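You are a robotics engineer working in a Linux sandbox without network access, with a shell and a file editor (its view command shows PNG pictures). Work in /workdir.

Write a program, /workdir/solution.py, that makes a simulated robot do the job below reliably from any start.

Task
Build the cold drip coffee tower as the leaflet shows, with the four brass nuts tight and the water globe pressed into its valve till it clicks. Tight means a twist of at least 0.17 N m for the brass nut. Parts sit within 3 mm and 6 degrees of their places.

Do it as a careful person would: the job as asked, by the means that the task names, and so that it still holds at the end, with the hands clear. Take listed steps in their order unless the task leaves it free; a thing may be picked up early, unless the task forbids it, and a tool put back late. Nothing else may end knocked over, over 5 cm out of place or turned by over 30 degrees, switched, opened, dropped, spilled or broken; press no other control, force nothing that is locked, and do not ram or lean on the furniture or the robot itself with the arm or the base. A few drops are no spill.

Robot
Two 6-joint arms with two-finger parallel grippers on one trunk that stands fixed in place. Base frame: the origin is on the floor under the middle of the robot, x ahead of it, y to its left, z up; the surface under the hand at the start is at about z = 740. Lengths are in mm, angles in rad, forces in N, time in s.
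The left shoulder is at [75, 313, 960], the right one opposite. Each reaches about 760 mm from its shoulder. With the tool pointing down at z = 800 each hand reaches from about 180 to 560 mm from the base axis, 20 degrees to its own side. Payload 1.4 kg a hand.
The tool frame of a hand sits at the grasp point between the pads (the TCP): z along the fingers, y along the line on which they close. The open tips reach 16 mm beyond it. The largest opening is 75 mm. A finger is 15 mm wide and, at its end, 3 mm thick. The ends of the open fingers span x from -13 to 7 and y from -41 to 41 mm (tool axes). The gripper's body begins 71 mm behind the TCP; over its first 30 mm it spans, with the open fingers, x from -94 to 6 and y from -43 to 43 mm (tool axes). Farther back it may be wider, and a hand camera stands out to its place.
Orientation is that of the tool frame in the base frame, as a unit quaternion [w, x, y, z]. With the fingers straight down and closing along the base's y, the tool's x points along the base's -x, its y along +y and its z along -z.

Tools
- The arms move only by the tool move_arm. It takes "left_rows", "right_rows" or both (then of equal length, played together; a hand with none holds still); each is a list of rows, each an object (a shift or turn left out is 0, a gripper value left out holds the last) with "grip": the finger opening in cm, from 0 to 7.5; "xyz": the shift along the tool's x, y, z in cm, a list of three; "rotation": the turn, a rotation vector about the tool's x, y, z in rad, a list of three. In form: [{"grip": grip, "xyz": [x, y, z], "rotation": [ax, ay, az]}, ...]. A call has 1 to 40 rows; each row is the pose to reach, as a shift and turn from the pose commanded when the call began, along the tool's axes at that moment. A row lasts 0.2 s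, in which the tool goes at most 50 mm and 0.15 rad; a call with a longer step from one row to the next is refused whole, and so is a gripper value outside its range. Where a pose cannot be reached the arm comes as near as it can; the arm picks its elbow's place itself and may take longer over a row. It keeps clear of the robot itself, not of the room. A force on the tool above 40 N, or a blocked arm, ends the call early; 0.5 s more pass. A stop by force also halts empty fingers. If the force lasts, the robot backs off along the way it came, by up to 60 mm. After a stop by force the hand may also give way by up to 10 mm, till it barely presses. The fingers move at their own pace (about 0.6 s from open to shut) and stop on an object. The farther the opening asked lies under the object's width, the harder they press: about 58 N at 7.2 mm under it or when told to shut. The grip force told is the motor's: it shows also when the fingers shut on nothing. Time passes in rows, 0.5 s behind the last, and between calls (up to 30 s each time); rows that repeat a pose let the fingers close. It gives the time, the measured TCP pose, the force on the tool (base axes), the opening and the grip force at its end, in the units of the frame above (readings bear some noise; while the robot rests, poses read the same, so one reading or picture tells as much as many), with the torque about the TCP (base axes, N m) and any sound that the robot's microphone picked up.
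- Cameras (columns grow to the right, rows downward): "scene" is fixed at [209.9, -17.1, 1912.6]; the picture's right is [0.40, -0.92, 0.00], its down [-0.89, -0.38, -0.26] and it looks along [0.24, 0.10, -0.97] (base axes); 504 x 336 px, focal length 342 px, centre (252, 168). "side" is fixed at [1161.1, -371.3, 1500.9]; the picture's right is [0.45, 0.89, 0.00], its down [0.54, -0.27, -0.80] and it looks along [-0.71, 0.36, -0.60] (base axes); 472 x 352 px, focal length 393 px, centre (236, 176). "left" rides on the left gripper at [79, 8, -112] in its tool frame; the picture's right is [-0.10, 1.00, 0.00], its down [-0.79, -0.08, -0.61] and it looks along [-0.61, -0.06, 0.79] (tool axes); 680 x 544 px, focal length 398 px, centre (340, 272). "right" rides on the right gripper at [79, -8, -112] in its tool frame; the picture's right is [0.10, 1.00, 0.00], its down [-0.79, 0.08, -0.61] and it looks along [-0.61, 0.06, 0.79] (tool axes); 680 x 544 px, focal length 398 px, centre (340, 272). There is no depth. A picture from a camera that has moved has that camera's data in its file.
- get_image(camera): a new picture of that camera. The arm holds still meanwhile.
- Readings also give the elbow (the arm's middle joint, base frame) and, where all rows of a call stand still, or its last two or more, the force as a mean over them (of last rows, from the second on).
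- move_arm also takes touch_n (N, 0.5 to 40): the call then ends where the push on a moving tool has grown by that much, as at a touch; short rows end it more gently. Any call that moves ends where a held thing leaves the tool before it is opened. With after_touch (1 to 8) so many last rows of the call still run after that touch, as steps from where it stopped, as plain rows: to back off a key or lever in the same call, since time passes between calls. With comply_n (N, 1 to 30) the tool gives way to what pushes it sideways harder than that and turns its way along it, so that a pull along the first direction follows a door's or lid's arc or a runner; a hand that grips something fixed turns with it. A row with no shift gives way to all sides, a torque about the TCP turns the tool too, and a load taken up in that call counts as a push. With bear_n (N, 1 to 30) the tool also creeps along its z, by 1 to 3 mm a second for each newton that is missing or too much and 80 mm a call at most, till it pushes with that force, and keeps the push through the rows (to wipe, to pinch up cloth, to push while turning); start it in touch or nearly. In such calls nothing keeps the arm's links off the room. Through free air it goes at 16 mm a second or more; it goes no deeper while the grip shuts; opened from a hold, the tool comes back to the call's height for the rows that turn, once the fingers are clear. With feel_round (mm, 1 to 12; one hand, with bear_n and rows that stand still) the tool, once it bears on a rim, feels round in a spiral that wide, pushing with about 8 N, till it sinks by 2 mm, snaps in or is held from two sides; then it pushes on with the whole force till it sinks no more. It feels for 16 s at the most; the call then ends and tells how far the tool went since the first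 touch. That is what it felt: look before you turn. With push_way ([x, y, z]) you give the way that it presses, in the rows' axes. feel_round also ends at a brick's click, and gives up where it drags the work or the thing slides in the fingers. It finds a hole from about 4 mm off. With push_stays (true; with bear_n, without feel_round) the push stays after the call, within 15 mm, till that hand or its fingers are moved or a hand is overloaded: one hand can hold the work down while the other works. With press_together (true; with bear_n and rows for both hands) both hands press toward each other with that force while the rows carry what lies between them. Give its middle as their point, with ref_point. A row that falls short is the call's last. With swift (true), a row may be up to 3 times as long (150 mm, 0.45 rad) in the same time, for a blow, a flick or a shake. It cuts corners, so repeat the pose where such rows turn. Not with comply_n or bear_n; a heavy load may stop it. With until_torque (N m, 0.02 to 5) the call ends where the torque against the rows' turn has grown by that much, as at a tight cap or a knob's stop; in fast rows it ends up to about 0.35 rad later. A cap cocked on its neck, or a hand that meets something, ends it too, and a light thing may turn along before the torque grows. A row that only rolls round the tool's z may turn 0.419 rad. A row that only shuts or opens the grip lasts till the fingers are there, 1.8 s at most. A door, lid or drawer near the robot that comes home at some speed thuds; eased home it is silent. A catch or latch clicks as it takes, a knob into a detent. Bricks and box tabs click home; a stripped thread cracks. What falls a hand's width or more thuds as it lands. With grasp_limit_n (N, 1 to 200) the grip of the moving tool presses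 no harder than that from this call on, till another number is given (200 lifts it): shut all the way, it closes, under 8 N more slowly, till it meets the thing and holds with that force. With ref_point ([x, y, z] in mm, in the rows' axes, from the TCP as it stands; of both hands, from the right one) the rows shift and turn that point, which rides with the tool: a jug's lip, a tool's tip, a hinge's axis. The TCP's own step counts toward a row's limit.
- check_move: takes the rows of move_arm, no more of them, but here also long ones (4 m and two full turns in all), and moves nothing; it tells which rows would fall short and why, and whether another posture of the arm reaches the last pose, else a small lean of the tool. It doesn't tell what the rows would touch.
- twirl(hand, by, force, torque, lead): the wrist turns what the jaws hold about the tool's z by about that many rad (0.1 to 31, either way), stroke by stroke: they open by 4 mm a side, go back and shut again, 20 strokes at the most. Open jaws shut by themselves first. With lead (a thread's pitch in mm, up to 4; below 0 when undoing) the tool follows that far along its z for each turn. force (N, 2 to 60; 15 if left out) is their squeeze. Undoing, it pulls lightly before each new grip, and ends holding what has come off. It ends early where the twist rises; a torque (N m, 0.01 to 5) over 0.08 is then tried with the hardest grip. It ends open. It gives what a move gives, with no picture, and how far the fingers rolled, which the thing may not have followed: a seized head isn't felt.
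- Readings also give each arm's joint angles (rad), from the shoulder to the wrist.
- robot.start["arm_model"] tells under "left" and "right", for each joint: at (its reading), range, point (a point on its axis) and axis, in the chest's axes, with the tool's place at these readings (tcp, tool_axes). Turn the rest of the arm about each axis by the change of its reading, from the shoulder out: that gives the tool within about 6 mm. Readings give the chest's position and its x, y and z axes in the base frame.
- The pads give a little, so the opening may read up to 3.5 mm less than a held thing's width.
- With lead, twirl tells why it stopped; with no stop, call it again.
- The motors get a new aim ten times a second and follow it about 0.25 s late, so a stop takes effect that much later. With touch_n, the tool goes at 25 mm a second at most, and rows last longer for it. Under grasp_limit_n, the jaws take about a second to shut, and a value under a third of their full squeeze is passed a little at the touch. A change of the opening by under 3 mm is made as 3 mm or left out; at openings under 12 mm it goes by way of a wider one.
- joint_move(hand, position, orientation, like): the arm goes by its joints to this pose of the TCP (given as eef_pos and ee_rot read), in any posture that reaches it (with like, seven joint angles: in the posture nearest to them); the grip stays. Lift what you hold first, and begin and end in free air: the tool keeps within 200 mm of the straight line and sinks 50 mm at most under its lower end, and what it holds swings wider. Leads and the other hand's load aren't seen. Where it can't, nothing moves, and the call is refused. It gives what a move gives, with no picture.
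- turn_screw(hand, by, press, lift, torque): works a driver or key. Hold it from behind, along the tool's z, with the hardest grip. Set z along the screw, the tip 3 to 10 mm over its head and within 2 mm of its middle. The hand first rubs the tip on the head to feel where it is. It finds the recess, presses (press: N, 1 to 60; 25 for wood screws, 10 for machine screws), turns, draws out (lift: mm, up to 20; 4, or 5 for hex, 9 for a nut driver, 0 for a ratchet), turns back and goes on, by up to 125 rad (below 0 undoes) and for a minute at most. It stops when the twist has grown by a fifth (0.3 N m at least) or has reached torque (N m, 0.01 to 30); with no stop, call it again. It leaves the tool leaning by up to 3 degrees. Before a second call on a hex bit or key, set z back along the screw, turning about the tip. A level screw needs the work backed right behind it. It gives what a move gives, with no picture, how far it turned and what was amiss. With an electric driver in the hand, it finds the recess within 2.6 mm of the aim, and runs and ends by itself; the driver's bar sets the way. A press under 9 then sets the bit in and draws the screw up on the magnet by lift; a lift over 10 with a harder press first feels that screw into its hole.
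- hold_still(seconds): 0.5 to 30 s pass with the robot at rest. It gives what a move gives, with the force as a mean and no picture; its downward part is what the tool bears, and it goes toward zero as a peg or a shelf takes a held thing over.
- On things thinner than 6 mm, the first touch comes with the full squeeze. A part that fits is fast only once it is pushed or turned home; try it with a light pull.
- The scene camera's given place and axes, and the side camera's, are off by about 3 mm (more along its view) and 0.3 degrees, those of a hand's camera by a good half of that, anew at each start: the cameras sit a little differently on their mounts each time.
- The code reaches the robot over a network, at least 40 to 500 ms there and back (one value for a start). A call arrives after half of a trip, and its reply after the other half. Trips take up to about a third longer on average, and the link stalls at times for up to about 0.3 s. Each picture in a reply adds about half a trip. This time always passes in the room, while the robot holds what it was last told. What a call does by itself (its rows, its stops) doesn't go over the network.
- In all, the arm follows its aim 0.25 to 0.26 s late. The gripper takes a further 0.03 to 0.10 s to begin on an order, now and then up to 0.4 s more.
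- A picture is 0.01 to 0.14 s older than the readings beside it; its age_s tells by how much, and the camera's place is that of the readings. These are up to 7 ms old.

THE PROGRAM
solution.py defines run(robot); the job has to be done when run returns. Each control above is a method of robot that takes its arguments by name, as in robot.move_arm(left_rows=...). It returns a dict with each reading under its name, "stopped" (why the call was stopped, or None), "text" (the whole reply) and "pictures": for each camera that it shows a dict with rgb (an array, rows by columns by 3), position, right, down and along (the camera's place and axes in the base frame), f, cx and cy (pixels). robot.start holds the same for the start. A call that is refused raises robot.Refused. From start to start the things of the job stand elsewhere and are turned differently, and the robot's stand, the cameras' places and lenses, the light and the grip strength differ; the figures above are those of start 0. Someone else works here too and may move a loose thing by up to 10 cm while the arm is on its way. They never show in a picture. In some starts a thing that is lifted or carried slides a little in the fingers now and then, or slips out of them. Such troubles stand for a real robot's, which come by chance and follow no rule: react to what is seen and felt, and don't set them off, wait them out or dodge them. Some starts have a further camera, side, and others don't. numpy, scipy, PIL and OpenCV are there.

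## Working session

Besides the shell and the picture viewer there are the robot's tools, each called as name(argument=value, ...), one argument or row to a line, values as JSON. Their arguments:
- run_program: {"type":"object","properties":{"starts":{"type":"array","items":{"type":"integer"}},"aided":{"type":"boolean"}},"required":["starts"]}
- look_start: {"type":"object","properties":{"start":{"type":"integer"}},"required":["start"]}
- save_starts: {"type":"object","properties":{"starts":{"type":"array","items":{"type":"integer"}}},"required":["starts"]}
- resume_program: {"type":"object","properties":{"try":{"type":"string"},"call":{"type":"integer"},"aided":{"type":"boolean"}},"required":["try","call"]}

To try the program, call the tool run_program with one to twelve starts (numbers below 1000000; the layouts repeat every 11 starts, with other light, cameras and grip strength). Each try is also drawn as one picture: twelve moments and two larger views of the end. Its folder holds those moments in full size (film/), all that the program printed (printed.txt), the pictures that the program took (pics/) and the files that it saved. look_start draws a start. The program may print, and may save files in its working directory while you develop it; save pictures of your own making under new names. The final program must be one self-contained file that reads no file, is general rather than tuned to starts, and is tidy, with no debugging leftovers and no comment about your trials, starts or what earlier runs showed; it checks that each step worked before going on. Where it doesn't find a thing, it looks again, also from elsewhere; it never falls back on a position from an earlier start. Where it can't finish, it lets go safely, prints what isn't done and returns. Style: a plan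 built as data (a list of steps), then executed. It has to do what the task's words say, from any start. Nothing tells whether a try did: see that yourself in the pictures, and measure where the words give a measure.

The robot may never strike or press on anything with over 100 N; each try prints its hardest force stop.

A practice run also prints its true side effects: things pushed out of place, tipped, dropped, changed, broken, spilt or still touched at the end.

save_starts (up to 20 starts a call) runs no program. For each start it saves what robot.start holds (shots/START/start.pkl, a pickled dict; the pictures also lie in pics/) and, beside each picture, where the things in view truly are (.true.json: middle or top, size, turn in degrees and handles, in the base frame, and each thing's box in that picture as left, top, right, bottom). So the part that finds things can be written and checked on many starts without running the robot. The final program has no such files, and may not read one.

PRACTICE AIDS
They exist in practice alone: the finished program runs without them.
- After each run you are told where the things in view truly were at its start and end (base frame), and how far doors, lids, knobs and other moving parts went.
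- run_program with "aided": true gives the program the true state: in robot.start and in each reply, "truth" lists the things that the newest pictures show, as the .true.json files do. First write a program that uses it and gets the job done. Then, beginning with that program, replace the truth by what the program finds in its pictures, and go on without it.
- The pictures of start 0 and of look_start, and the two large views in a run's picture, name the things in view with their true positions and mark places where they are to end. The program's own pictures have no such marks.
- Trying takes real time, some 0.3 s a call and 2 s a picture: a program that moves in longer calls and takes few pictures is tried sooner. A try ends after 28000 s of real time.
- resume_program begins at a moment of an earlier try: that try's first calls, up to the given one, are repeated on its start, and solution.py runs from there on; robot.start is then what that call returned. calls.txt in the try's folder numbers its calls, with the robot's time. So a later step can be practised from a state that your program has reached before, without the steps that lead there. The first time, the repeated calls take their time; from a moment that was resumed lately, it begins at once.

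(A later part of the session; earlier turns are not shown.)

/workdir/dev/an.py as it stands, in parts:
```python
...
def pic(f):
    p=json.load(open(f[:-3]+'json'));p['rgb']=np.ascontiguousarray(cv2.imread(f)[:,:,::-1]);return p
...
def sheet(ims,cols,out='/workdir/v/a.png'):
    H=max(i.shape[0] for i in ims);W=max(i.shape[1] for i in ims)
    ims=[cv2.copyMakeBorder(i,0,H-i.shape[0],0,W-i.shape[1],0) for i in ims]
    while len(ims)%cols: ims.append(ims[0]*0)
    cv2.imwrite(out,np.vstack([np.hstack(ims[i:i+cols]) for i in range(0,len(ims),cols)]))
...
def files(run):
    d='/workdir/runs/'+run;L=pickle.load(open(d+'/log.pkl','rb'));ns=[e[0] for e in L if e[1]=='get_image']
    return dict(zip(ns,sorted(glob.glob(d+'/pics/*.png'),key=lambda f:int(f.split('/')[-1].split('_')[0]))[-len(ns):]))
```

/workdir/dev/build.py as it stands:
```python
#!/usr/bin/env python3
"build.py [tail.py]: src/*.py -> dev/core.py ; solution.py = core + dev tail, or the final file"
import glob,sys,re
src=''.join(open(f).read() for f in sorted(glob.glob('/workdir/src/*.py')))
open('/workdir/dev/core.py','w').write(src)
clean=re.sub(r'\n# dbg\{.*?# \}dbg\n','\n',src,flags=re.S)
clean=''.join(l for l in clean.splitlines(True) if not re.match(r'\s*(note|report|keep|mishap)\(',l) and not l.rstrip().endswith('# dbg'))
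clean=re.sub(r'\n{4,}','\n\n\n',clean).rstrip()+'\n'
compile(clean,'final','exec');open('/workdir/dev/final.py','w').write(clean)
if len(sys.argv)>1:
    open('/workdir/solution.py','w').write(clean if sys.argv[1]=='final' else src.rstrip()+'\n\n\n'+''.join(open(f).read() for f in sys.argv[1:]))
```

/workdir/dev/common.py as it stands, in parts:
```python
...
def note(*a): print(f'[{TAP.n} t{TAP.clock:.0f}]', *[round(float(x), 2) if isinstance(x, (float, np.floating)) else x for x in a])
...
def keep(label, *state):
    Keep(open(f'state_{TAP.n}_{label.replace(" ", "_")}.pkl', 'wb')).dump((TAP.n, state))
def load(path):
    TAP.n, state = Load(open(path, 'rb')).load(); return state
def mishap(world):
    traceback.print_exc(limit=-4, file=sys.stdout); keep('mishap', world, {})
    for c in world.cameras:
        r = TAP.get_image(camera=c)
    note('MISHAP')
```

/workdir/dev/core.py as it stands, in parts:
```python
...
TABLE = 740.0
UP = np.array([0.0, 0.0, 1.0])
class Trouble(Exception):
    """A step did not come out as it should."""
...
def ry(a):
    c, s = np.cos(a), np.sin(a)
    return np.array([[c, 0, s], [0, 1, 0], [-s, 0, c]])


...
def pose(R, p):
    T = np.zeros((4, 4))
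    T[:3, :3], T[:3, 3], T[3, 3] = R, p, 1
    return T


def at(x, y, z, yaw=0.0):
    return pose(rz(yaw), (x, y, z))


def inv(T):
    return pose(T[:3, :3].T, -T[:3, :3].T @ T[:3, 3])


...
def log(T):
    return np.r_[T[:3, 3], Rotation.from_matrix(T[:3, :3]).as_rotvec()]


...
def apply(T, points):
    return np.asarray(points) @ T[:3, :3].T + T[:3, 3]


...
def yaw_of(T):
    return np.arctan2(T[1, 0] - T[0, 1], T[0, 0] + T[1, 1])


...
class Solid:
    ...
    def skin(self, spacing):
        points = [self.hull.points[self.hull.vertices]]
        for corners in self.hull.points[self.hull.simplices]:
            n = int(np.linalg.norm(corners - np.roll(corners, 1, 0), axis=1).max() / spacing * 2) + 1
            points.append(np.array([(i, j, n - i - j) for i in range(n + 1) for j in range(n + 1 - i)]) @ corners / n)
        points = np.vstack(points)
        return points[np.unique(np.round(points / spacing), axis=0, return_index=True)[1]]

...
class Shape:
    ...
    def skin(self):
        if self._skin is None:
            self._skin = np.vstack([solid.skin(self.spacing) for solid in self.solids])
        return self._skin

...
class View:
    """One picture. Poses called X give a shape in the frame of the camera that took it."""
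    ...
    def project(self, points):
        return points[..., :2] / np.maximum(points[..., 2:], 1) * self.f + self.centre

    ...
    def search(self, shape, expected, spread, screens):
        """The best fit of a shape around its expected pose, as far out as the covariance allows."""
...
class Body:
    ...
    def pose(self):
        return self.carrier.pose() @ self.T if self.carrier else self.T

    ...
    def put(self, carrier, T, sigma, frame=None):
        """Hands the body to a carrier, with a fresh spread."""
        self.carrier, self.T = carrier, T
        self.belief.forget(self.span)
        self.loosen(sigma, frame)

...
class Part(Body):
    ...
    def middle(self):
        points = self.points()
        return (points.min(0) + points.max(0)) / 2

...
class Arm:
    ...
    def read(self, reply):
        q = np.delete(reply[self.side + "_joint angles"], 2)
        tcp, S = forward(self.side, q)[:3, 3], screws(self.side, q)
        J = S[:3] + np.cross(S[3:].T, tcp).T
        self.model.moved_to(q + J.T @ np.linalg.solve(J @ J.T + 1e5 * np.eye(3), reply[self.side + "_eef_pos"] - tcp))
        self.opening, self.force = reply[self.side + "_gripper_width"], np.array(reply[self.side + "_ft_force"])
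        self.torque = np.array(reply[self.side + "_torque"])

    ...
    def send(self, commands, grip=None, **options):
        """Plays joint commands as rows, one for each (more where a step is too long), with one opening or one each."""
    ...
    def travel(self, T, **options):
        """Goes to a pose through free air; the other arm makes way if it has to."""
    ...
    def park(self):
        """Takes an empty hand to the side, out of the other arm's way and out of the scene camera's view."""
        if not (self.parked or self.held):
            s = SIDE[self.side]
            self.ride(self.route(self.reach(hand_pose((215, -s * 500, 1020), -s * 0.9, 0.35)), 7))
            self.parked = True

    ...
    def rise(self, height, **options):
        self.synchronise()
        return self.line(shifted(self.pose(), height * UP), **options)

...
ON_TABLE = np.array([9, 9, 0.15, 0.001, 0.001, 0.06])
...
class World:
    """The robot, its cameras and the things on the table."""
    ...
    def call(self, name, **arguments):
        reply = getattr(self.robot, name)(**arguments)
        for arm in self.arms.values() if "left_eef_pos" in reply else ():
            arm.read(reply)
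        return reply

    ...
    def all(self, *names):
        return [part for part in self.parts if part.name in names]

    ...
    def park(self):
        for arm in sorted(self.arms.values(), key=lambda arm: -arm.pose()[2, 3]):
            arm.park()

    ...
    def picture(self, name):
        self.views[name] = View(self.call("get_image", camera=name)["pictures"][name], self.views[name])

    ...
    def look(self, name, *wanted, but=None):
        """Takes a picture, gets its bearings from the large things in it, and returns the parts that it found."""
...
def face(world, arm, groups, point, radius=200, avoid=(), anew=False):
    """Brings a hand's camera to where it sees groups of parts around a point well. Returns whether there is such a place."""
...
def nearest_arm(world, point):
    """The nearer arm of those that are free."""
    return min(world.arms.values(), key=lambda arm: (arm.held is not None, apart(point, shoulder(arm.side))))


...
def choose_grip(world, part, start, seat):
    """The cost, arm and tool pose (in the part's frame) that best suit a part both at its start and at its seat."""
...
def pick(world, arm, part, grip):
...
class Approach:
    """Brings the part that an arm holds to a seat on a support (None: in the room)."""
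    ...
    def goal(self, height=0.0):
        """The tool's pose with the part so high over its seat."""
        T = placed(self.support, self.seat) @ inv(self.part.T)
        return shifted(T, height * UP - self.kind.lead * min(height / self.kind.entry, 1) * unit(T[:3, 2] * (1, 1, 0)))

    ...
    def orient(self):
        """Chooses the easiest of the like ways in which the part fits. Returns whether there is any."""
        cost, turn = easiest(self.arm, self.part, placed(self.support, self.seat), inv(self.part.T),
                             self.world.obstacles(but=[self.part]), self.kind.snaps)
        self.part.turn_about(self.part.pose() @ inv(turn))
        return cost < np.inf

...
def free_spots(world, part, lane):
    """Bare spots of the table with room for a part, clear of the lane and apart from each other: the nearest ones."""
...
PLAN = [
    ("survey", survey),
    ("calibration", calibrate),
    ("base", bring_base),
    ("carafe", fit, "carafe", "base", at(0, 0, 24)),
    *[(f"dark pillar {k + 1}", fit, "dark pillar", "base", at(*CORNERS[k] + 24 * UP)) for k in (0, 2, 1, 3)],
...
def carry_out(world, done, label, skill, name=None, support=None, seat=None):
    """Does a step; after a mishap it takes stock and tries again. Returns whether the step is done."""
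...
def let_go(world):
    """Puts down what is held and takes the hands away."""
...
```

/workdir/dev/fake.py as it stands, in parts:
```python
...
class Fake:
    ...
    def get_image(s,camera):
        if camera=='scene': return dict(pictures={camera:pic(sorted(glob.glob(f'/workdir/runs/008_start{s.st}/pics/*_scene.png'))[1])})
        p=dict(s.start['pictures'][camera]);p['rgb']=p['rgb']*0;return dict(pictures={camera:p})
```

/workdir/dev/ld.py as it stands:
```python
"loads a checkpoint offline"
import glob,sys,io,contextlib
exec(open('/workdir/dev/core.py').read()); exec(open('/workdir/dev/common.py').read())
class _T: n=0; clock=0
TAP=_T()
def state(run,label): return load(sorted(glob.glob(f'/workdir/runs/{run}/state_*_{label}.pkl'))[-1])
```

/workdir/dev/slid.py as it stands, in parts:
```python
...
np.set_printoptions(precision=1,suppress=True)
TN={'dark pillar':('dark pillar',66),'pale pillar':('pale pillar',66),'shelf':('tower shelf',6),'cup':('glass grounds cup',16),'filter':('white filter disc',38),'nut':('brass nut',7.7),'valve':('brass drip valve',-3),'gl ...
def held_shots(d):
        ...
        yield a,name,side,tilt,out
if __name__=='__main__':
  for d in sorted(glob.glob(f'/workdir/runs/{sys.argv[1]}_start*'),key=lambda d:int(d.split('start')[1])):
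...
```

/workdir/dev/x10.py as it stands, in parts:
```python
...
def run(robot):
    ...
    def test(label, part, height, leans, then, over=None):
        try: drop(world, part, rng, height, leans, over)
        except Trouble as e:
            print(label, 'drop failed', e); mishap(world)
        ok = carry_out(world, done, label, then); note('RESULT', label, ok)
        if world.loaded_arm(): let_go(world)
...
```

```bash
cd /workdir/dev; for d in ../runs/02[3-6]_start*; do n=$(grep -c 'slipped from the fingers' $d/out.txt); if [ $n -gt 0 ]; then echo "== ${d##*/}"; grep -E '^\[[0-9]+ t.*(fit |lifted|STOP)|^[a-z].*slipped' $d/out.txt | grep -B3 -E '^[a-z].*slipped' | sed 's/  */ /g' | cut -c1-140; fi; done | head -120; echo; grep -h SLID ../runs/02[56]_start*/out.txt | sed 's/  */ /g' | cut -c1-150 | head -40
```

```text
== 023_start10
[567 t1220] fit shelf left 0.49 37.0
[577 t1246] lifted 41.0 [-0.1 0.7 -4.5]
[579 t1256] STOP left stopped in row 9 (left hand): the held thing left the tool; the commanded pose is now the measured one 0.0 [-1. 0.1 -2
upper shelf: the shelf slipped from the fingers
== 023_start5
[44 t97] lifted 22.2 [-0.7 0.5 -3.4]
[61 t126] lifted 22.8 [-0.9 -0.7 -3.2]
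[62 t130] STOP right stopped in row 17 (right hand): the held thing left the tool; the commanded pose is now the measured one 0.0 [-0.5 -0.6
base: the nut slipped from the fingers
== 023_start7
[30 t80] lifted 22.4 [-0.7 -1.9 -3.1]
[52 t124] lifted 22.8 [-0.6 0.3 -3. ]
[53 t128] STOP right stopped in row 14 (right hand): the held thing left the tool; the commanded pose is now the measured one 0.0 [ 1.1 1. -
base: the nut slipped from the fingers
--
[588 t1317] fit shelf left 0.56 37.0
[597 t1341] lifted 40.8 [-0.3 -0.5 -4.9]
[613 t1384] STOP left stopped in row 13 (left hand): the held thing left the tool; the commanded pose is now the measured one 0.0 [ 0.8 1.2 
upper shelf: the shelf slipped from the fingers
== 023_start8
[587 t1360] fit shelf left 0.8 37.0
[597 t1386] lifted 40.9 [ 0.8 0. -4.5]
[599 t1398] STOP left stopped in row 4 (left hand): the held thing left the tool; the commanded pose is now the measured one 0.0 [-0.6 0.2 -
upper shelf: the shelf slipped from the fingers
== 024_start3
[28 t71] fit nut left 0.0 30.0 [-3.02 3.02 19.09]
[35 t85] STOP left stopped in row 6 (left hand): the held thing left the tool; the commanded pose is now the measured one 0.0 [-0.4 0. -2.8]
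base: the nut slipped from the fingers
== 025_start20
[536 t1143] lifted 40.7 [-0.3 -0.1 -4.9]
[552 t1173] fit nut right 0.0 44.0 [-5.97 -3.45 17.72]
[561 t1202] STOP right stopped in row 6 (right hand): the held thing left the tool; the commanded pose is now the measured one 0.0 [-0.4 -0.
nut 1: the nut slipped from the fingers
== 026_start24
[402 t926] fit filter right 0.0 37.0 [-4.36 -1.17 73.99]
[409 t944] lifted 12.6 [ 0.3 -0.4 -4. ]
[410 t946] STOP right stopped in row 7 (right hand): the held thing left the tool; the commanded pose is now the measured one 0.0 [-0.1 0.1 
filter: the filter slipped from the fingers
== 026_start26
[459 t1069] lifted 40.7 [-1. -0.5 -3.8]
[476 t1103] fit nut right 0.0 51.0 [-6.99 -4.03 16.81]
[483 t1121] STOP right stopped in row 6 (right hand): the held thing left the tool; the commanded pose is now the measured one 0.0 [ 0. 0.1 
nut 1: the nut slipped from the fingers
--
[834 t2163] fit valve right 0.0 65.0 [ 6. -10.03 19.88]
[842 t2184] lifted 45.1 [-0.3 -0.9 -4.8]
[844 t2194] STOP right stopped in row 7 (right hand): the held thing left the tool; the commanded pose is now the measured one 0.0 [-0.2 0.4
valve: the valve slipped from the fingers
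== 026_start34
[309 t708] lifted 19.1 [-0.3 0.2 -2.9]
[327 t747] fit shelf left 0.0 37.0 [ 5.62 -40. 17.79]
[337 t774] STOP left stopped in row 8 (left hand): the held thing left the tool; the commanded pose is now the measured one 0.0 [0.2 0. 0.4]
lower shelf: the shelf slipped from the fingers
--
[770 t1865] fit nut left 0.0 37.0 [-4.87 2.81 18.49]
[779 t1887] lifted 22.5 [-0.6 0.7 -4.2]
[781 t1895] STOP left stopped in row 6 (left hand): the held thing left the tool; the commanded pose is now the measured one 0.0 [-0.7 -0.4 
nut 3: the nut slipped from the fingers

[1042 t2520] SLID right globe 0.39 [-0.94 0.03 0.55] [ 0.36 -0.82 -0.05] 50.9
[498 t1042] SLID right shelf 0.67 [-0.68 -0.15 -6.21] [-5.14 -0.16 0.18] 40.5
[501 t1047] SLID right shelf 0.66 [-0.42 0.31 -4.95] [-5.25 -0.2 0.17] 40.5
[506 t1057] SLID right shelf 0.64 [-0.97 0.12 -7.02] [-6.32 -0.16 -0.09] 40.5
[552 t1167] SLID right nut 0.45 [-0.21 -0.13 -0.34] [-0.34 0.36 0. ] 22.4
[720 t1854] SLID left nut 0.54 [ 0.11 -0.15 0.42] [-0.04 0.79 0. ] 22.8
[906 t2404] SLID right globe 0.42 [-0. 0.63 1.8 ] [-1.91 -1.26 0.02] 50.9
[361 t822] SLID right filter 0.74 [-0.42 -0.21 -4.78] [ 0.35 0.16 -0. ] 12.2
[210 t479] SLID carafe [np.float64(0.5120822658666023), np.float64(0.6970116325580071)] 1.33 [ 0.14 -0.37 1.16] [ 0.82 0.87 -0.02] 45.1
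[971 t2258] SLID globe [np.float64(0.5020601436196224), np.float64(0.45327341607739396)] 1.16 [0.77 1.46 1.38] [-2.71 0.9 -0.1 ] 50.8
[518 t1208] SLID nut [np.float64(0.53852252591182), np.float64(0.7221589227689298)] 1.4 [-0.66 -0.82 -0.07] [-0.05 -0.31 0. ] 22.3
[369 t832] SLID filter [np.float64(0.8035231400427642), np.float64(0.5043563465537915)] 1.43 [ 0.21 -0.54 1.5 ] [0.55 0.73 0.02] 12.5
[747 t1854] SLID nut [np.float64(0.5074198866081918), np.float64(0.36569164638485574)] 1.03 [-2.03 -1.73 0.57] [ 0.28 -0.6 0.01] 22.4
[297 t683] SLID dark pillar [np.float64(0.6327274465781179), np.float64(0.6324396284514997)] 1.44 [-0.5 0.28 0.6 ] [-0.49 -0.87 -0.39] 19.1
[252 t616] SLID dark pillar [np.float64(0.6910757808929269), np.float64(0.5278183747886468)] 1.37 [-0.56 -0.26 1.55] [-0.06 0.39 -0.26] 18.9
[449 t1088] SLID filter [np.float64(0.746959993773501), np.float64(0.6206580594355563)] 1.47 [ 0.33 -0.26 0.48] [-0.5 1.03 0.01] 12.7
[878 t2255] SLID nut [np.float64(0.45485452134673526), np.float64(0.40001627233636255)] 1.02 [ 1.67 -2.36 0.83] [-0.35 -0.15 -0.04] 22.4
[959 t2503] SLID valve [np.float64(0.6958664886214624), np.float64(0.6389551112443709)] 1.45 [ 0.22 -0.31 -0.24] [ 0.29 1.3 -0. ] 45.4
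[428 t848] SLID filter [np.float64(0.7102195086613432), np.float64(0.4566293789125825)] 1.29 [-0.03 -0.91 1.18] [-0.31 1.59 0.02] 12.6
[253 t608] SLID dark pillar [np.float64(0.44559330176804485), np.float64(0.3991944642720994)] 1.39 [ -0.43 0.43 -11.91] [-0.6 -0.9 0.2] 19.2
[348 t731] SLID filter [np.float64(0.7726519394934039), np.float64(0.536413941382441)] 1.49 [-1.2 -0.15 2.86] [ 1.05 0.73 -0. ] 12.5
[524 t1106] SLID nut [np.float64(0.5215603226349405), np.float64(0.5320217842920056)] 1.16 [-1.96 -1.19 1.79] [ 0.57 -0.22 -0. ] 22.4
[287 t658] SLID dark pillar [np.float64(0.5367541122898428), np.float64(0.3708153390546486)] 1.42 [ 0.56 0.49 -1.69] [-0.32 -0.36 0.35] 19.1
[398 t918] SLID cup [np.float64(0.7274983826640571), np.float64(0.41202285711379966)] 1.27 [0.25 0.65 0.86] [-0.82 -1.51 0. ] 52.7
[483 t1109] SLID pale pillar [np.float64(0.5728510886423961), np.float64(0.5477607530116286)] 1.57 [ 1.87 -0.05 -6.74] [-0.16 -1.79 -0.09] 18.9
[668 t1605] SLID nut [np.float64(0.6313951051692993), np.float64(0.19245297569323422)] 1.06 [ 0.09 -2.32 4.41] [0.24 0.87 0.06] 22.7
[674 t1616] SLID nut [np.float64(0.6672045149264232), np.float64(0.4387126871169466)] 1.37 [ 0.15 -1.3 2.7 ] [-0.22 -0.09 0. ] 22.7
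[694 t1652] SLID nut [np.float64(0.6337184534444257), np.float64(0.23766616152430342)] 1.32 [-0.57 2.4 -1.63] [-1.28 -0.17 -0. ] 22.7
[916 t2289] SLID nut [np.float64(0.5428990767963429), np.float64(0.5031868348339334)] 1.23 [-1.86 -0.83 -0.24] [ 0.49 -1.11 -0. ] 22.7
[1079 t2724] SLID lid [np.float64(0.5910832445521826), np.float64(0.569658448910061)] 1.27 [ 0.03 -0.38 0. ] [-0.88 -1.54 -0.03] 14.7
```

```bash
cd /workdir/dev; cat an.py | head -60; python3 - <<'EOF'
import pickle
for run in ('026_start24','026_start26'):
    L=pickle.load(open(f'/workdir/runs/{run}/log.pkl','rb'))
    last={}
    for n,name,k,r in L[-40:]:
        for t in r.get('truth',[]): last[t['name']]=t
    for n,t in last.items():
        if any(w in n for w in('valve','filter','cup','globe','carafe')): print(run,{a:b for a,b in t.items() if a not in('box','boxes')})
EOF
```

```text
from core import *
import pickle,json,glob,time
np.set_printoptions(precision=3,suppress=True,linewidth=170)
def cam_pose(p): return pose(Rotation.from_matrix(np.array([p['right'],p['down'],p['along']]).T).as_matrix(),p['position'])
def pic(f):
    p=json.load(open(f[:-3]+'json'));p['rgb']=np.ascontiguousarray(cv2.imread(f)[:,:,::-1]);return p
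def truth(tr,name,j=0,z=740):
    t=[t for t in tr if t['name']==name][j];return at(*t['centre'][:2],z,np.radians(t['yaw']))
def start_truth(s):
    T={}
    for f in sorted(glob.glob(f'/workdir/shots/{s%11}/pics/*.true.json'))[::-1]:
        for t in json.load(open(f))['things']: T.setdefault((t['name'],tuple(t['centre'])),t)
    return list(T.values())
def draw(view,items,sc=2,im=None,screens=(),col=(255,0,255)):
    im=cv2.resize(view.rgb[:,:,::-1],None,fx=sc,fy=sc,interpolation=cv2.INTER_CUBIC) if im is None else im
    for sh,X in items:
        for u in view.trace(view.visible(sh,X,screens),X)[0]: cv2.circle(im,tuple(np.round(((u+.5)*sc-.5)*16).astype(int)),12,col,-1,cv2.LINE_AA,4)
    return im
def sheet(ims,cols,out='/workdir/v/a.png'):
    H=max(i.shape[0] for i in ims);W=max(i.shape[1] for i in ims)
    ims=[cv2.copyMakeBorder(i,0,H-i.shape[0],0,W-i.shape[1],0) for i in ims]
    while len(ims)%cols: ims.append(ims[0]*0)
    cv2.imwrite(out,np.vstack([np.hstack(ims[i:i+cols]) for i in range(0,len(ims),cols)]))
def rectify(view,X,box,ppm=6,origin=(0,0,0),axes=((1,0,0),(0,1,0)),grid=0):
    xs=np.arange(box[0],box[1],1/ppm);ys=np.arange(box[3],box[2],-1/ppm);G=np.stack(np.meshgrid(xs,ys),-1).reshape(-1,2)
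    M=view.project(apply(X,G@np.array(axes,float)+origin)).reshape(len(ys),len(xs),2).astype(np.float32)
    im=cv2.remap(np.ascontiguousarray(view.rgb[:,:,::-1]),M[...,0],M[...,1],cv2.INTER_CUBIC)
    if grid:
        for y in range(int(np.ceil(box[2]/grid))*grid,box[3],grid):
            r=int((box[3]-y)*ppm);im[r:r+1,::6]=(0,0,255);cv2.putText(im,str(y),(0,r),0,.4,(0,0,255))
        for x in range(int(np.ceil(box[0]/grid))*grid,box[1],grid): im[::6,int((x-box[0])*ppm)]=(0,0,255)
    return im
def edge_score(v,sh,X,screens=()):
    e=v.visible(sh,X,screens)
    if len(e)==0: return 0,0
    d,w=v.match(*v.trace(e,X),2,sh.warmth);return np.sum(w*np.exp(-d*d/(2*.6**2))),len(e)
def tune(make,p,views,keys=None,steps=(1,.5,.25,.1),sig=(3,3,.3,.003,.003,.05)):
    "views: [view, X, screens]"
    exp0=[e[1].copy() for e in views]
    def tot(p):
        sh=make(**p);a=np.sum([edge_score(v,sh,X,sc) for v,X,sc in views],0);return a[0]/a[1]
    for st in steps:
      for rep in range(2):
        sh=make(**p)
        if sig is not None:
          for e,X0 in zip(views,exp0):
            f=e[0].refine(sh,e[1],X0,np.diag(np.square(sig)),e[2],(4,3,2))
            if f: e[1]=f.X
        b=tot(p)
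        for key in keys or p:
            for sg in(1,-1):
                while True:
                    q=dict(p);q[key]+=sg*st;c=tot(q)
                    if c<=b: break
                    p,b=q,c
    print(round(b,3),{k:round(v,2) for k,v in p.items()},flush=True)
    return p
def shots(run):
    d=glob.glob(f'/workdir/runs/{run}*')[0] if '/' not in run else run
    S=pickle.load(open(d+'/shots.pkl','rb'))
026_start24 {'name': 'amber carafe', 'centre': [430.0, 0.0, 808.0], 'size': [78.0, 78.0, 90.0], 'yaw': -53.0, 'tilt': 0, 'foot_top_z': [763.0, 853.0]}
026_start24 {'name': 'glass grounds cup', 'centre': [430.0, 1.0, 911.0], 'size': [54.0, 54.0, 92.0], 'yaw': -46.0, 'tilt': 0, 'foot_top_z': [865.0, 957.0]}
026_start24 {'name': 'white filter disc', 'centre': [437.0, -138.0, 755.0], 'size': [47.0, 47.0, 76.0], 'yaw': 149.0, 'tilt': 104, 'foot_top_z': [722.0, 789.0]}
026_start24 {'name': 'brass drip valve', 'centre': [602.0, -269.0, 777.0], 'size': [54.0, 50.0, 50.0], 'yaw': -82.0, 'tilt': 0, 'foot_top_z': [752.0, 802.0]}
026_start24 {'name': 'globe lid', 'centre': [485.0, -367.0, 756.0], 'size': [56.0, 56.0, 32.0], 'yaw': -74.0, 'tilt': 0, 'foot_top_z': [740.0, 772.0]}
026_start26 {'name': 'amber carafe', 'centre': [429.0, 1.0, 808.0], 'size': [78.0, 78.0, 90.0], 'yaw': -86.0, 'tilt': 0, 'foot_top_z': [763.0, 853.0]}
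026_start26 {'name': 'glass grounds cup', 'centre': [429.0, 1.0, 911.0], 'size': [54.0, 54.0, 92.0], 'yaw': -59.0, 'tilt': 0, 'foot_top_z': [865.0, 957.0]}
026_start26 {'name': 'white filter disc', 'centre': [429.0, 1.0, 936.0], 'size': [47.0, 47.0, 76.0], 'yaw': -39.0, 'tilt': 0, 'foot_top_z': [898.0, 974.0]}
026_start26 {'name': 'brass drip valve', 'centre': [599.0, -186.0, 759.0], 'size': [54.0, 50.0, 50.0], 'yaw': -120.0, 'tilt': 48, 'foot_top_z': [722.0, 796.0]}
026_start26 {'name': 'globe lid', 'centre': [407.0, -337.0, 756.0], 'size': [56.0, 56.0, 32.0], 'yaw': -69.0, 'tilt': 0, 'foot_top_z': [740.0, 772.0]}
```

```bash
cd /workdir/dev; cat > x11.py <<'EOF'
TN={'lid':'globe lid','filter':'white filter disc','valve':'brass drip valve','cup':'glass grounds cup','globe':'water globe','carafe':'amber carafe'}
def truth_of(name):
    for c in ('scene', 'side', 'left', 'right'):
        try: r = TAP.get_image(camera=c)
        except TAP.Refused: continue
        ts = [t for t in r['truth'] if TN[name].split()[-1] == t['name'].split()[-1]]
        if ts: return ts[0]
def drop(world, part, rng, height):
    spots = free_spots(world, part, [])
    for _ in range(40):
        spot = spots[rng.integers(len(spots))]
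        T = at(*(spot + (height - part.shape.skin()[:, 2].min()) * UP), rng.uniform(0, 6.3)) @ pose(ry(rng.uniform(0, 0.25)), 0)
        cost, arm, grip = choose_grip(world, part, part.pose(), T)
        if cost < np.inf: break
    else: raise Trouble('no drop')
    pick(world, arm, part, grip)
    way = Approach(world, arm, None, T); way.orient(); arm.travel(way.goal())
    arm.held = None
    r = arm.send([arm.command] * 6, grip=part.kind.opening)
    part.put(None, at(*part.middle()[:2], TABLE, yaw_of(part.pose())), ON_TABLE)
    arm.rise(40); world.park()
    t = truth_of(part.name)
    note('DROPPED', part.name, T[:3, 3], height, r.get('heard'), t and (t['centre'], t['yaw'], t['tilt']))
    if t and t['centre'][2] > 735:
        part.put(None, at(*t['centre'][:2], TABLE), ON_TABLE)
        world.picture('scene'); keep('dropped ' + part.name, world, {})
        arm = nearest_arm(world, part.middle())
        for anew in (False, True):
            if face(world, arm, [[part]], part.middle(), anew=anew):
                world.look(arm.side); note('VIEW', part.name, arm.side); keep('view ' + part.name, world, {})
@guarded
def run(robot):
    world, done = World(robot), {}
    rng = np.random.default_rng(int(robot.start['left_eef_pos'][0] * 10))
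    if not all(carry_out(world, done, *step) for step in PLAN[:2]): return
    for name in ('lid', 'filter', 'valve', 'cup', 'globe', 'carafe'):
        try: drop(world, world.all(name)[0], rng, rng.uniform(40, 110) if name == 'carafe' else rng.uniform(90, 240))
        except Trouble as e:
            print(name, 'drop failed', e); mishap(world); let_go(world)
    world.park()
EOF
cd ..; python3 dev/build.py dev/common.py dev/x11.py
```

```text
(no output)
```

run_program(
  starts=[0,1,2,3,4,5],
  aided=true,
)

```text
start 0: the program ran to its end; ended at 311 s after 151 calls; force stops 0; side effects: none; picture: runs/027_start0/film.png
truly, at the start (base frame, mm): stone tower base middle [507.0, 21.0, 754.0], turned -82.0 degrees; amber carafe middle [440.0, -147.0, 785.0], turned -102.0 degrees; dark pillar middle [390.0, 399.0, 825.0], turned -94.0 degrees; pale pillar middle [440.0, 396.0, 825.0], turned -94.0 degrees; dark pillar middle [386.0, 349.0, 825.0], turned -94.0 degrees; pale pillar middle [436.0, 346.0, 825.0], turned -94.0 degrees; dark pillar middle [383.0, 300.0, 825.0], turned -94.0 degrees; pale pillar middle [433.0, 296.0, 825.0], turned -94.0 degrees; dark pillar middle [379.0, 250.0, 825.0], turned -94.0 degrees; pale pillar middle [429.0, 246.0, 825.0], turned -94.0 degrees; tower shelf middle [635.0, 226.0, 746.0], turned -2.0 degrees; tower shelf middle [584.0, 385.0, 746.0], turned -7.0 degrees; glass grounds cup middle [659.0, -15.0, 796.0], turned -68.0 degrees; white filter disc middle [544.0, -144.0, 778.0], turned -71.0 degrees; brass drip valve middle [691.0, -90.0, 777.0], turned -68.0 degrees; globe lid middle [520.0, -346.0, 756.0], turned -79.0 degrees
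truly, at the end (base frame, mm): stone tower base middle [507.0, 21.0, 754.0], turned -82.0 degrees; amber carafe middle [564.0, -464.0, 779.0], turned -93.0 degrees; dark pillar middle [390.0, 399.0, 825.0], turned -94.0 degrees; pale pillar middle [440.0, 396.0, 825.0], turned -94.0 degrees; dark pillar middle [386.0, 349.0, 825.0], turned -94.0 degrees; pale pillar middle [436.0, 346.0, 825.0], turned -94.0 degrees; dark pillar middle [383.0, 300.0, 825.0], turned -94.0 degrees; pale pillar middle [433.0, 296.0, 825.0], turned -94.0 degrees; dark pillar middle [379.0, 250.0, 825.0], turned -94.0 degrees; pale pillar middle [429.0, 246.0, 825.0], turned -94.0 degrees; tower shelf middle [635.0, 226.0, 746.0], turned -2.0 degrees; tower shelf middle [584.0, 385.0, 746.0], turned -7.0 degrees; glass grounds cup middle [461.0, -320.0, 786.0], turned -86.0 degrees; white filter disc middle [538.0, -270.0, 778.0], turned -95.0 degrees; brass drip valve middle [468.0, -241.0, 765.0], turned -14.0 degrees; globe lid middle [552.0, -199.0, 756.0], turned -60.0 degrees
calls 151 clock 310.7 real 658

start 1: the program ran to its end; ended at 319 s after 137 calls; force stops 0; side effects: none; picture: runs/027_start1/film.png
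truly, at the start (base frame, mm): stone tower base middle [494.0, 31.0, 754.0], turned -87.0 degrees; amber carafe middle [507.0, -214.0, 785.0], turned -91.0 degrees; dark pillar middle [373.0, 373.0, 825.0], turned -91.0 degrees; pale pillar middle [423.0, 373.0, 825.0], turned -91.0 degrees; dark pillar middle [372.0, 323.0, 825.0], turned -91.0 degrees; pale pillar middle [422.0, 323.0, 825.0], turned -91.0 degrees; dark pillar middle [372.0, 273.0, 825.0], turned -91.0 degrees; pale pillar middle [422.0, 273.0, 825.0], turned -91.0 degrees; dark pillar middle [371.0, 223.0, 825.0], turned -91.0 degrees; pale pillar middle [421.0, 223.0, 825.0], turned -91.0 degrees; tower shelf middle [558.0, 213.0, 746.0], turned -5.0 degrees; tower shelf middle [567.0, 371.0, 746.0], turned -5.0 degrees; glass grounds cup middle [657.0, -65.0, 796.0], turned -77.0 degrees; white filter disc middle [420.0, -253.0, 778.0], turned -67.0 degrees; brass drip valve middle [675.0, -145.0, 777.0], turned -77.0 degrees; globe lid middle [382.0, -338.0, 756.0], turned -112.0 degrees
truly, at the end (base frame, mm): stone tower base middle [494.0, 31.0, 754.0], turned -87.0 degrees; amber carafe middle [546.0, -269.0, 785.0], turned -44.0 degrees; dark pillar middle [373.0, 373.0, 825.0], turned -91.0 degrees; pale pillar middle [423.0, 373.0, 825.0], turned -91.0 degrees; dark pillar middle [372.0, 323.0, 825.0], turned -91.0 degrees; pale pillar middle [422.0, 323.0, 825.0], turned -91.0 degrees; dark pillar middle [372.0, 273.0, 825.0], turned -91.0 degrees; pale pillar middle [422.0, 273.0, 825.0], turned -91.0 degrees; dark pillar middle [371.0, 223.0, 825.0], turned -91.0 degrees; pale pillar middle [421.0, 223.0, 825.0], turned -91.0 degrees; tower shelf middle [558.0, 213.0, 746.0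], turned -5.0 degrees; tower shelf middle [567.0, 371.0, 746.0], turned -5.0 degrees; glass grounds cup middle [423.0, -79.0, 767.0], turned 53.0 degrees; white filter disc middle [527.0, -403.0, 755.0], turned 173.0 degrees; brass drip valve middle [674.0, -145.0, 777.0], turned -77.0 degrees; globe lid middle [380.0, -325.0, 756.0], turned -112.0 degrees
calls 137 clock 319.3 real 663

start 2: the program ran to its end; ended at 329 s after 144 calls; force stops 0; side effects: none; picture: runs/027_start2/film.png
truly, at the start (base frame, mm): stone tower base middle [572.0, 33.0, 754.0], turned -72.0 degrees; amber carafe middle [452.0, -136.0, 785.0], turned -64.0 degrees; dark pillar middle [368.0, 349.0, 825.0], turned -96.0 degrees; pale pillar middle [418.0, 343.0, 825.0], turned -96.0 degrees; dark pillar middle [363.0, 299.0, 825.0], turned -96.0 degrees; pale pillar middle [412.0, 294.0, 825.0], turned -96.0 degrees; dark pillar middle [357.0, 250.0, 825.0], turned -96.0 degrees; pale pillar middle [407.0, 244.0, 825.0], turned -96.0 degrees; dark pillar middle [351.0, 200.0, 825.0], turned -96.0 degrees; pale pillar middle [401.0, 194.0, 825.0], turned -96.0 degrees; tower shelf middle [551.0, 217.0, 746.0], turned 3.0 degrees; tower shelf middle [578.0, 390.0, 746.0], turned 7.0 degrees; glass grounds cup middle [591.0, -188.0, 796.0], turned -82.0 degrees; white filter disc middle [450.0, -243.0, 778.0], turned -66.0 degrees; brass drip valve middle [602.0, -269.0, 777.0], turned -82.0 degrees; globe lid middle [485.0, -367.0, 756.0], turned -74.0 degrees
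truly, at the end (base frame, mm): stone tower base middle [572.0, 33.0, 754.0], turned -72.0 degrees; amber carafe middle [446.0, -104.0, 785.0], turned -92.0 degrees; dark pillar middle [368.0, 349.0, 825.0], turned -96.0 degrees; pale pillar middle [418.0, 343.0, 825.0], turned -96.0 degrees; dark pillar middle [363.0, 299.0, 825.0], turned -96.0 degrees; pale pillar middle [412.0, 294.0, 825.0], turned -96.0 degrees; dark pillar middle [357.0, 250.0, 825.0], turned -96.0 degrees; pale pillar middle [407.0, 244.0, 825.0], turned -96.0 degrees; dark pillar middle [351.0, 200.0, 825.0], turned -96.0 degrees; pale pillar middle [401.0, 194.0, 825.0], turned -96.0 degrees; tower shelf middle [551.0, 217.0, 746.0], turned 3.0 degrees; tower shelf middle [578.0, 390.0, 746.0], turned 7.0 degrees; glass grounds cup middle [498.0, -204.0, 767.0], turned 147.0 degrees; white filter disc middle [315.0, -167.0, 755.0], turned -147.0 degrees; brass drip valve middle [453.0, -350.0, 757.0], turned -124.0 degrees; globe lid middle [491.0, -444.0, 756.0], turned -136.0 degrees
calls 144 clock 329.3 real 678

start 3: the program ran to its end; ended at 298 s after 144 calls; force stops 0; side effects: none; picture: runs/027_start3/film.png
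truly, at the start (base frame, mm): stone tower base middle [563.0, 30.0, 754.0], turned -116.0 degrees; amber carafe middle [432.0, -150.0, 785.0], turned -93.0 degrees; dark pillar middle [362.0, 344.0, 825.0], turned -80.0 degrees; pale pillar middle [411.0, 352.0, 825.0], turned -80.0 degrees; dark pillar middle [370.0, 294.0, 825.0], turned -80.0 degrees; pale pillar middle [420.0, 303.0, 825.0], turned -80.0 degrees; dark pillar middle [379.0, 245.0, 825.0], turned -80.0 degrees; pale pillar middle [428.0, 253.0, 825.0], turned -80.0 degrees; dark pillar middle [387.0, 196.0, 825.0], turned -80.0 degrees; pale pillar middle [436.0, 204.0, 825.0], turned -80.0 degrees; tower shelf middle [605.0, 223.0, 746.0], turned 1.0 degrees; tower shelf middle [625.0, 371.0, 746.0], turned 4.0 degrees; glass grounds cup middle [541.0, -195.0, 796.0], turned -84.0 degrees; white filter disc middle [445.0, -264.0, 778.0], turned -100.0 degrees; brass drip valve middle [549.0, -276.0, 777.0], turned -84.0 degrees; globe lid middle [445.0, -361.0, 756.0], turned -84.0 degrees
truly, at the end (base frame, mm): stone tower base middle [563.0, 30.0, 754.0], turned -116.0 degrees; amber carafe middle [433.0, -332.0, 779.0], turned -62.0 degrees; dark pillar middle [362.0, 344.0, 825.0], turned -80.0 degrees; pale pillar middle [411.0, 352.0, 825.0], turned -80.0 degrees; dark pillar middle [370.0, 294.0, 825.0], turned -80.0 degrees; pale pillar middle [420.0, 303.0, 825.0], turned -80.0 degrees; dark pillar middle [379.0, 245.0, 825.0], turned -80.0 degrees; pale pillar middle [428.0, 253.0, 825.0], turned -80.0 degrees; dark pillar middle [387.0, 196.0, 825.0], turned -80.0 degrees; pale pillar middle [436.0, 204.0, 825.0], turned -80.0 degrees; tower shelf middle [605.0, 223.0,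 746.0], turned 1.0 degrees; tower shelf middle [625.0, 371.0, 746.0], turned 4.0 degrees; glass grounds cup middle [645.0, -428.0, 767.0], turned -61.0 degrees; white filter disc middle [395.0, 86.0, 755.0], turned 25.0 degrees; brass drip valve middle [491.0, -353.0, 759.0], turned -50.0 degrees; globe lid middle [391.0, -272.0, 756.0], turned -59.0 degrees
calls 144 clock 297.8 real 642

start 4: the program ran to its end; ended at 315 s after 138 calls; force stops 0; side effects: none; picture: runs/027_start4/film.png
truly, at the start (base frame, mm): stone tower base middle [522.0, 19.0, 754.0], turned -106.0 degrees; amber carafe middle [388.0, -139.0, 785.0], turned -95.0 degrees; dark pillar middle [397.0, 405.0, 825.0], turned -96.0 degrees; pale pillar middle [447.0, 400.0, 825.0], turned -96.0 degrees; dark pillar middle [392.0, 355.0, 825.0], turned -96.0 degrees; pale pillar middle [442.0, 350.0, 825.0], turned -96.0 degrees; dark pillar middle [387.0, 305.0, 825.0], turned -96.0 degrees; pale pillar middle [437.0, 300.0, 825.0], turned -96.0 degrees; dark pillar middle [382.0, 255.0, 825.0], turned -96.0 degrees; pale pillar middle [432.0, 251.0, 825.0], turned -96.0 degrees; tower shelf middle [598.0, 202.0, 746.0], turned 0.0 degrees; tower shelf middle [589.0, 396.0, 746.0], turned -2.0 degrees; glass grounds cup middle [545.0, -156.0, 796.0], turned -91.0 degrees; white filter disc middle [393.0, -250.0, 778.0], turned -81.0 degrees; brass drip valve middle [544.0, -238.0, 777.0], turned -91.0 degrees; globe lid middle [407.0, -337.0, 756.0], turned -69.0 degrees
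truly, at the end (base frame, mm): stone tower base middle [522.0, 19.0, 754.0], turned -106.0 degrees; amber carafe middle [366.0, -104.0, 785.0], turned -50.0 degrees; dark pillar middle [397.0, 405.0, 825.0], turned -96.0 degrees; pale pillar middle [447.0, 400.0, 825.0], turned -96.0 degrees; dark pillar middle [392.0, 355.0, 825.0], turned -96.0 degrees; pale pillar middle [442.0, 350.0, 825.0], turned -96.0 degrees; dark pillar middle [387.0, 305.0, 825.0], turned -96.0 degrees; pale pillar middle [437.0, 300.0, 825.0], turned -96.0 degrees; dark pillar middle [382.0, 255.0, 825.0], turned -96.0 degrees; pale pillar middle [432.0, 251.0, 825.0], turned -96.0 degrees; tower shelf middle [598.0, 202.0, 746.0], turned 0.0 degrees; tower shelf middle [589.0, 396.0, 746.0], turned -2.0 degrees; glass grounds cup middle [439.0, -321.0, 786.0], turned -113.0 degrees; white filter disc middle [364.0, 17.0, 755.0], turned -15.0 degrees; brass drip valve middle [372.0, -266.0, 758.0], turned -44.0 degrees; globe lid middle [426.0, -470.0, 756.0], turned -140.0 degrees
calls 138 clock 314.6 real 661

start 5: the program ran to its end; ended at 244 s after 119 calls; force stops 0; side effects: none; picture: runs/027_start5/film.png
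truly, at the start (base frame, mm): stone tower base middle [506.0, 78.0, 754.0], turned -107.0 degrees; amber carafe middle [513.0, -141.0, 785.0], turned -94.0 degrees; dark pillar middle [372.0, 389.0, 825.0], turned -97.0 degrees; pale pillar middle [422.0, 383.0, 825.0], turned -97.0 degrees; dark pillar middle [366.0, 339.0, 825.0], turned -97.0 degrees; pale pillar middle [416.0, 334.0, 825.0], turned -97.0 degrees; dark pillar middle [360.0, 290.0, 825.0], turned -97.0 degrees; pale pillar middle [410.0, 284.0, 825.0], turned -97.0 degrees; dark pillar middle [355.0, 240.0, 825.0], turned -97.0 degrees; pale pillar middle [404.0, 234.0, 825.0], turned -97.0 degrees; tower shelf middle [565.0, 262.0, 746.0], turned 3.0 degrees; tower shelf middle [600.0, 415.0, 746.0], turned -1.0 degrees; glass grounds cup middle [689.0, -29.0, 796.0], turned -90.0 degrees; white filter disc middle [396.0, -144.0, 778.0], turned -123.0 degrees; brass drip valve middle [689.0, -111.0, 777.0], turned -90.0 degrees; globe lid middle [504.0, -276.0, 756.0], turned -83.0 degrees
truly, at the end (base frame, mm): stone tower base middle [506.0, 78.0, 754.0], turned -107.0 degrees; amber carafe middle [527.0, -135.0, 785.0], turned -93.0 degrees; dark pillar middle [372.0, 389.0, 825.0], turned -97.0 degrees; pale pillar middle [422.0, 383.0, 825.0], turned -97.0 degrees; dark pillar middle [366.0, 339.0, 825.0], turned -97.0 degrees; pale pillar middle [416.0, 334.0, 825.0], turned -97.0 degrees; dark pillar middle [360.0, 290.0, 825.0], turned -97.0 degrees; pale pillar middle [410.0, 284.0, 825.0], turned -97.0 degrees; dark pillar middle [355.0, 240.0, 825.0], turned -97.0 degrees; pale pillar middle [404.0, 234.0, 825.0], turned -97.0 degrees; tower shelf middle [565.0, 262.0,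 746.0], turned 3.0 degrees; tower shelf middle [600.0, 415.0, 746.0], turned -1.0 degrees; glass grounds cup middle [438.0, -134.0, 767.0], turned -89.0 degrees; white filter disc middle [456.0, -257.0, 755.0], turned -138.0 degrees; brass drip valve middle [689.0, -111.0, 777.0], turned -90.0 degrees; globe lid middle [377.0, -399.0, 756.0], turned -130.0 degrees
calls 119 clock 244.0 real 548
```

```bash
cd /workdir/dev; for s in 0 1 2 3 4 5; do echo "== $s"; grep -E 'DROPPED|drop failed' ../runs/027_start$s/out.txt | sed 's/  */ /g' | cut -c1-190; done
```

```text
== 0
[46 t96] DROPPED lid [ 544. -230. 910.24] 170.24 thud ([552.0, -199.0, 756.0], -60.0, 139)
[68 t144] DROPPED filter [ 534. -280. 848.14] 108.14 thud ([538.0, -270.0, 778.0], -95.0, 0)
[89 t194] DROPPED valve [ 464. -250. 983.67] 215.67 thud ([468.0, -241.0, 765.0], -14.0, 0)
[109 t238] DROPPED cup [ 454. -330. 988.13] 218.13 thud ([461.0, -320.0, 786.0], -86.0, 0)
[132 t278] DROPPED globe [ 554. -360. 964.44] 206.44 thud None
[145 t302] DROPPED carafe [ 474. -410. 827.61] 87.61 thud ([564.0, -464.0, 779.0], -93.0, 90)
== 1
[43 t104] DROPPED lid [ 364. -320. 854.7] 114.7 thud ([380.0, -325.0, 756.0], -112.0, 0)
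[65 t155] DROPPED filter [ 464. -310. 877.29] 137.29 thud ([539.0, -359.0, 755.0], -129.0, 104)
valve drop failed no drop
[91 t215] DROPPED cup [ 404. -170. 953.42] 183.42 thud ([423.0, -79.0, 767.0], 53.0, 90)
[116 t269] DROPPED globe [ 424. -490. 929.73] 171.73 thud None
[131 t306] DROPPED carafe [ 544. -270. 782.28] 42.28 None ([546.0, -269.0, 785.0], -44.0, 0)
== 2
[38 t94] DROPPED lid [ 528. -500. 862.97] 122.97 thud ([491.0, -444.0, 756.0], -136.0, 0)
[60 t146] DROPPED filter [388. -70. 947.68] 207.68 thud ([366.0, -154.0, 755.0], -12.0, 104)
[80 t194] DROPPED valve [ 448. -360. 909.82] 141.82 thud ([453.0, -350.0, 757.0], -124.0, 47)
[102 t247] DROPPED cup [ 508. -280. 900.18] 130.18 thud ([488.0, -198.0, 767.0], 147.0, 90)
[125 t288] DROPPED globe [ 358. -340. 898.52] 140.52 thud None
[138 t316] DROPPED carafe [ 438. -100. 823.16] 83.16 None ([446.0, -104.0, 785.0], -92.0, 0)
== 3
[39 t90] DROPPED lid [ 354. -200. 918.85] 178.85 thud ([401.0, -275.0, 756.0], -61.0, 0)
[59 t135] DROPPED filter [424. 0. 865.98] 125.98 thud ([395.0, 86.0, 755.0], 25.0, 104)
[81 t184] DROPPED valve [ 464. -330. 1007.58] 239.58 thud ([491.0, -352.0, 759.0], -49.0, 48)
[101 t225] DROPPED cup [ 514. -460. 941.24] 171.24 thud ([645.0, -428.0, 767.0], -61.0, 90)
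[125 t264] DROPPED globe [ 414. -500. 875.91] 117.91 thud None
[138 t288] DROPPED carafe [ 354. -350. 809.65] 69.65 None ([433.0, -332.0, 779.0], -62.0, 90)
== 4
[39 t88] DROPPED lid [ 410. -480. 907.76] 167.76 thud ([426.0, -470.0, 756.0], -140.0, 139)
[58 t135] DROPPED filter [350. -50. 847.31] 107.31 thud ([364.0, 17.0, 755.0], -15.0, 104)
[78 t188] DROPPED valve [ 380. -240. 1001.] 233.0 thud ([372.0, -266.0, 758.0], -44.0, 47)
[97 t233] DROPPED cup [ 440. -320. 932.7] 162.7 thud ([439.0, -321.0, 786.0], -113.0, 0)
[119 t271] DROPPED globe [ 550. -520. 860.13] 102.13 thud None
[132 t301] DROPPED carafe [ 370. -100. 806.33] 66.33 None ([366.0, -104.0, 785.0], -50.0, 0)
== 5
[41 t86] DROPPED lid [ 370. -390. 887.03] 147.03 thud ([377.0, -399.0, 756.0], -130.0, 139)
[60 t127] DROPPED filter [ 370. -170. 955.91] 215.91 thud ([456.0, -257.0, 755.0], -138.0, 104)
valve drop failed no drop
[87 t180] DROPPED cup [ 380. -200. 883.26] 113.26 thud ([438.0, -134.0, 767.0], -89.0, 90)
[111 t227] DROPPED globe [ 370. -200. 923.7] 165.7 thud None
carafe drop failed the carafe is not where it should be
```

```bash
cd /workdir/dev; export OMP_NUM_THREADS=1 OPENBLAS_NUM_THREADS=1; sed -n 60,100p an.py; cat > t8.py <<'EOF'
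exec(open('ld.py').read())
import re,json
from an import files,pic,sheet
def views(name):
    for s in range(6):
        d=f'/workdir/runs/027_start{s}'
        for f in sorted(glob.glob(d+f'/state_*_view_{name}.pkl')):
            n=int(f.split('state_')[1].split('_')[0]); w,_=load(f)
            side=re.search(rf'\[{n} t\d+\] VIEW {name} (\w+)',open(d+'/out.txt').read())[1]
            w.views[side]=View(pic(files(d)[n]),w.views[side])
            m=re.search(rf'DROPPED {name} .*\(\[(.*)\], (.*), (\d+)\)',open(d+'/out.txt').read())
            yield s,n,w,side,np.array(eval(m[1])),float(m[2]),float(m[3])
if __name__=='__main__':
    ims=[]
    for name in sys.argv[1].split(','):
      for s,n,w,side,c,yaw,tilt in views(name):
        v=w.views[side];P=apply(inv(w.cameras[side].pose()),c);u=v.project(P);r=float(sys.argv[2])*v.f/P[2]
        M=np.array([[r/100,0,u[0]-r],[0,r/100,u[1]-r]]);im=cv2.warpAffine(np.ascontiguousarray(v.rgb[:,:,::-1]),M,(200,200),flags=cv2.WARP_INVERSE_MAP|cv2.INTER_CUBIC)
        cv2.putText(im,f'{s}:{n} {tilt:.0f}',(2,12),0,.45,(255,255,255));ims.append(im)
    sheet(ims,6)
EOF
python3 t8.py valve,cup,lid 55
```

```text
    S=pickle.load(open(d+'/shots.pkl','rb'))
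    ns=[e[0] for e in pickle.load(open(d+'/log.pkl','rb')) if e[1]=='get_image']
    fs=sorted(glob.glob(d+'/pics/*.png'),key=lambda f:int(f.split('/')[-1].split('_')[0]))[-len(ns):];m=dict(zip(ns,fs))
    for s in S: s['file']=m.get(s['n']) or m[max(n for n in ns if n<=s['n'])]
    return S
@functools.lru_cache(None)
def first_view(d,cam): return View(pic(sorted(glob.glob(f'{d}/*_{cam}.png'),key=lambda f:int(f.split('/')[-1].split('_')[0]))[0]))
def shot_view(s): return View(pic(s['file']),first_view(s['file'].rsplit('/',1)[0],s['cam']))
def shot_screens(s): return [(Solid(p.astype(float)),T) for p,T in s['screens']]
def crop(s,size=300,over=True,shape=None,X=None,pad=1.25):
    v=shot_view(s);X=s['X'] if X is None else X;sh=shape or KINDS[s['name']].shape
    u=v.project(apply(X,sh.skin()));c=(u.min(0)+u.max(0))/2;h=max((u.max(0)-u.min(0)).max()/2*pad,15);k=size/2/h
    M=np.array([[k,0,size/2-k*c[0]],[0,k,size/2-k*c[1]]])
    im=cv2.warpAffine(np.ascontiguousarray(v.rgb[:,:,::-1]),M,(size,size),flags=cv2.INTER_CUBIC)
    if over:
        px=s['px'] if shape is None and X is s['X'] else v.trace(v.visible(sh,X,shot_screens(s)),X)[0]
        for p in px: cv2.circle(im,tuple(np.round(((p-c)*k+size/2)*16).astype(int)),14,(255,0,255) if s['ok'] else (0,0,255),-1,cv2.LINE_AA,4)
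    cv2.putText(im,f"{s['n']} {s['cam'][0]} {s['score']:.2f}",(2,12),0,.4,(0,255,255))
    return im
def files(run):
    d='/workdir/runs/'+run;L=pickle.load(open(d+'/log.pkl','rb'));ns=[e[0] for e in L if e[1]=='get_image']
    return dict(zip(ns,sorted(glob.glob(d+'/pics/*.png'),key=lambda f:int(f.split('/')[-1].split('_')[0]))[-len(ns):]))Traceback (most recent call last):
  File "/workdir/dev/t8.py", line 16, in <module>
    for s,n,w,side,c,yaw,tilt in views(name):
                                 ~~~~~^^^^^^
  File "/workdir/dev/t8.py", line 10, in views
    w.views[side]=View(pic(files(d)[n]),w.views[side])
                           ~~~~~^^^
  File "/workdir/dev/an.py", line 80, in files
    d='/workdir/runs/'+run;L=pickle.load(open(d+'/log.pkl','rb'));ns=[e[0] for e in L if e[1]=='get_image']
                                         ~~~~^^^^^^^^^^^^^^^^^^^
FileNotFoundError: [Errno 2] No such file or directory: '/workdir/runs//workdir/runs/027_start0/log.pkl'
```

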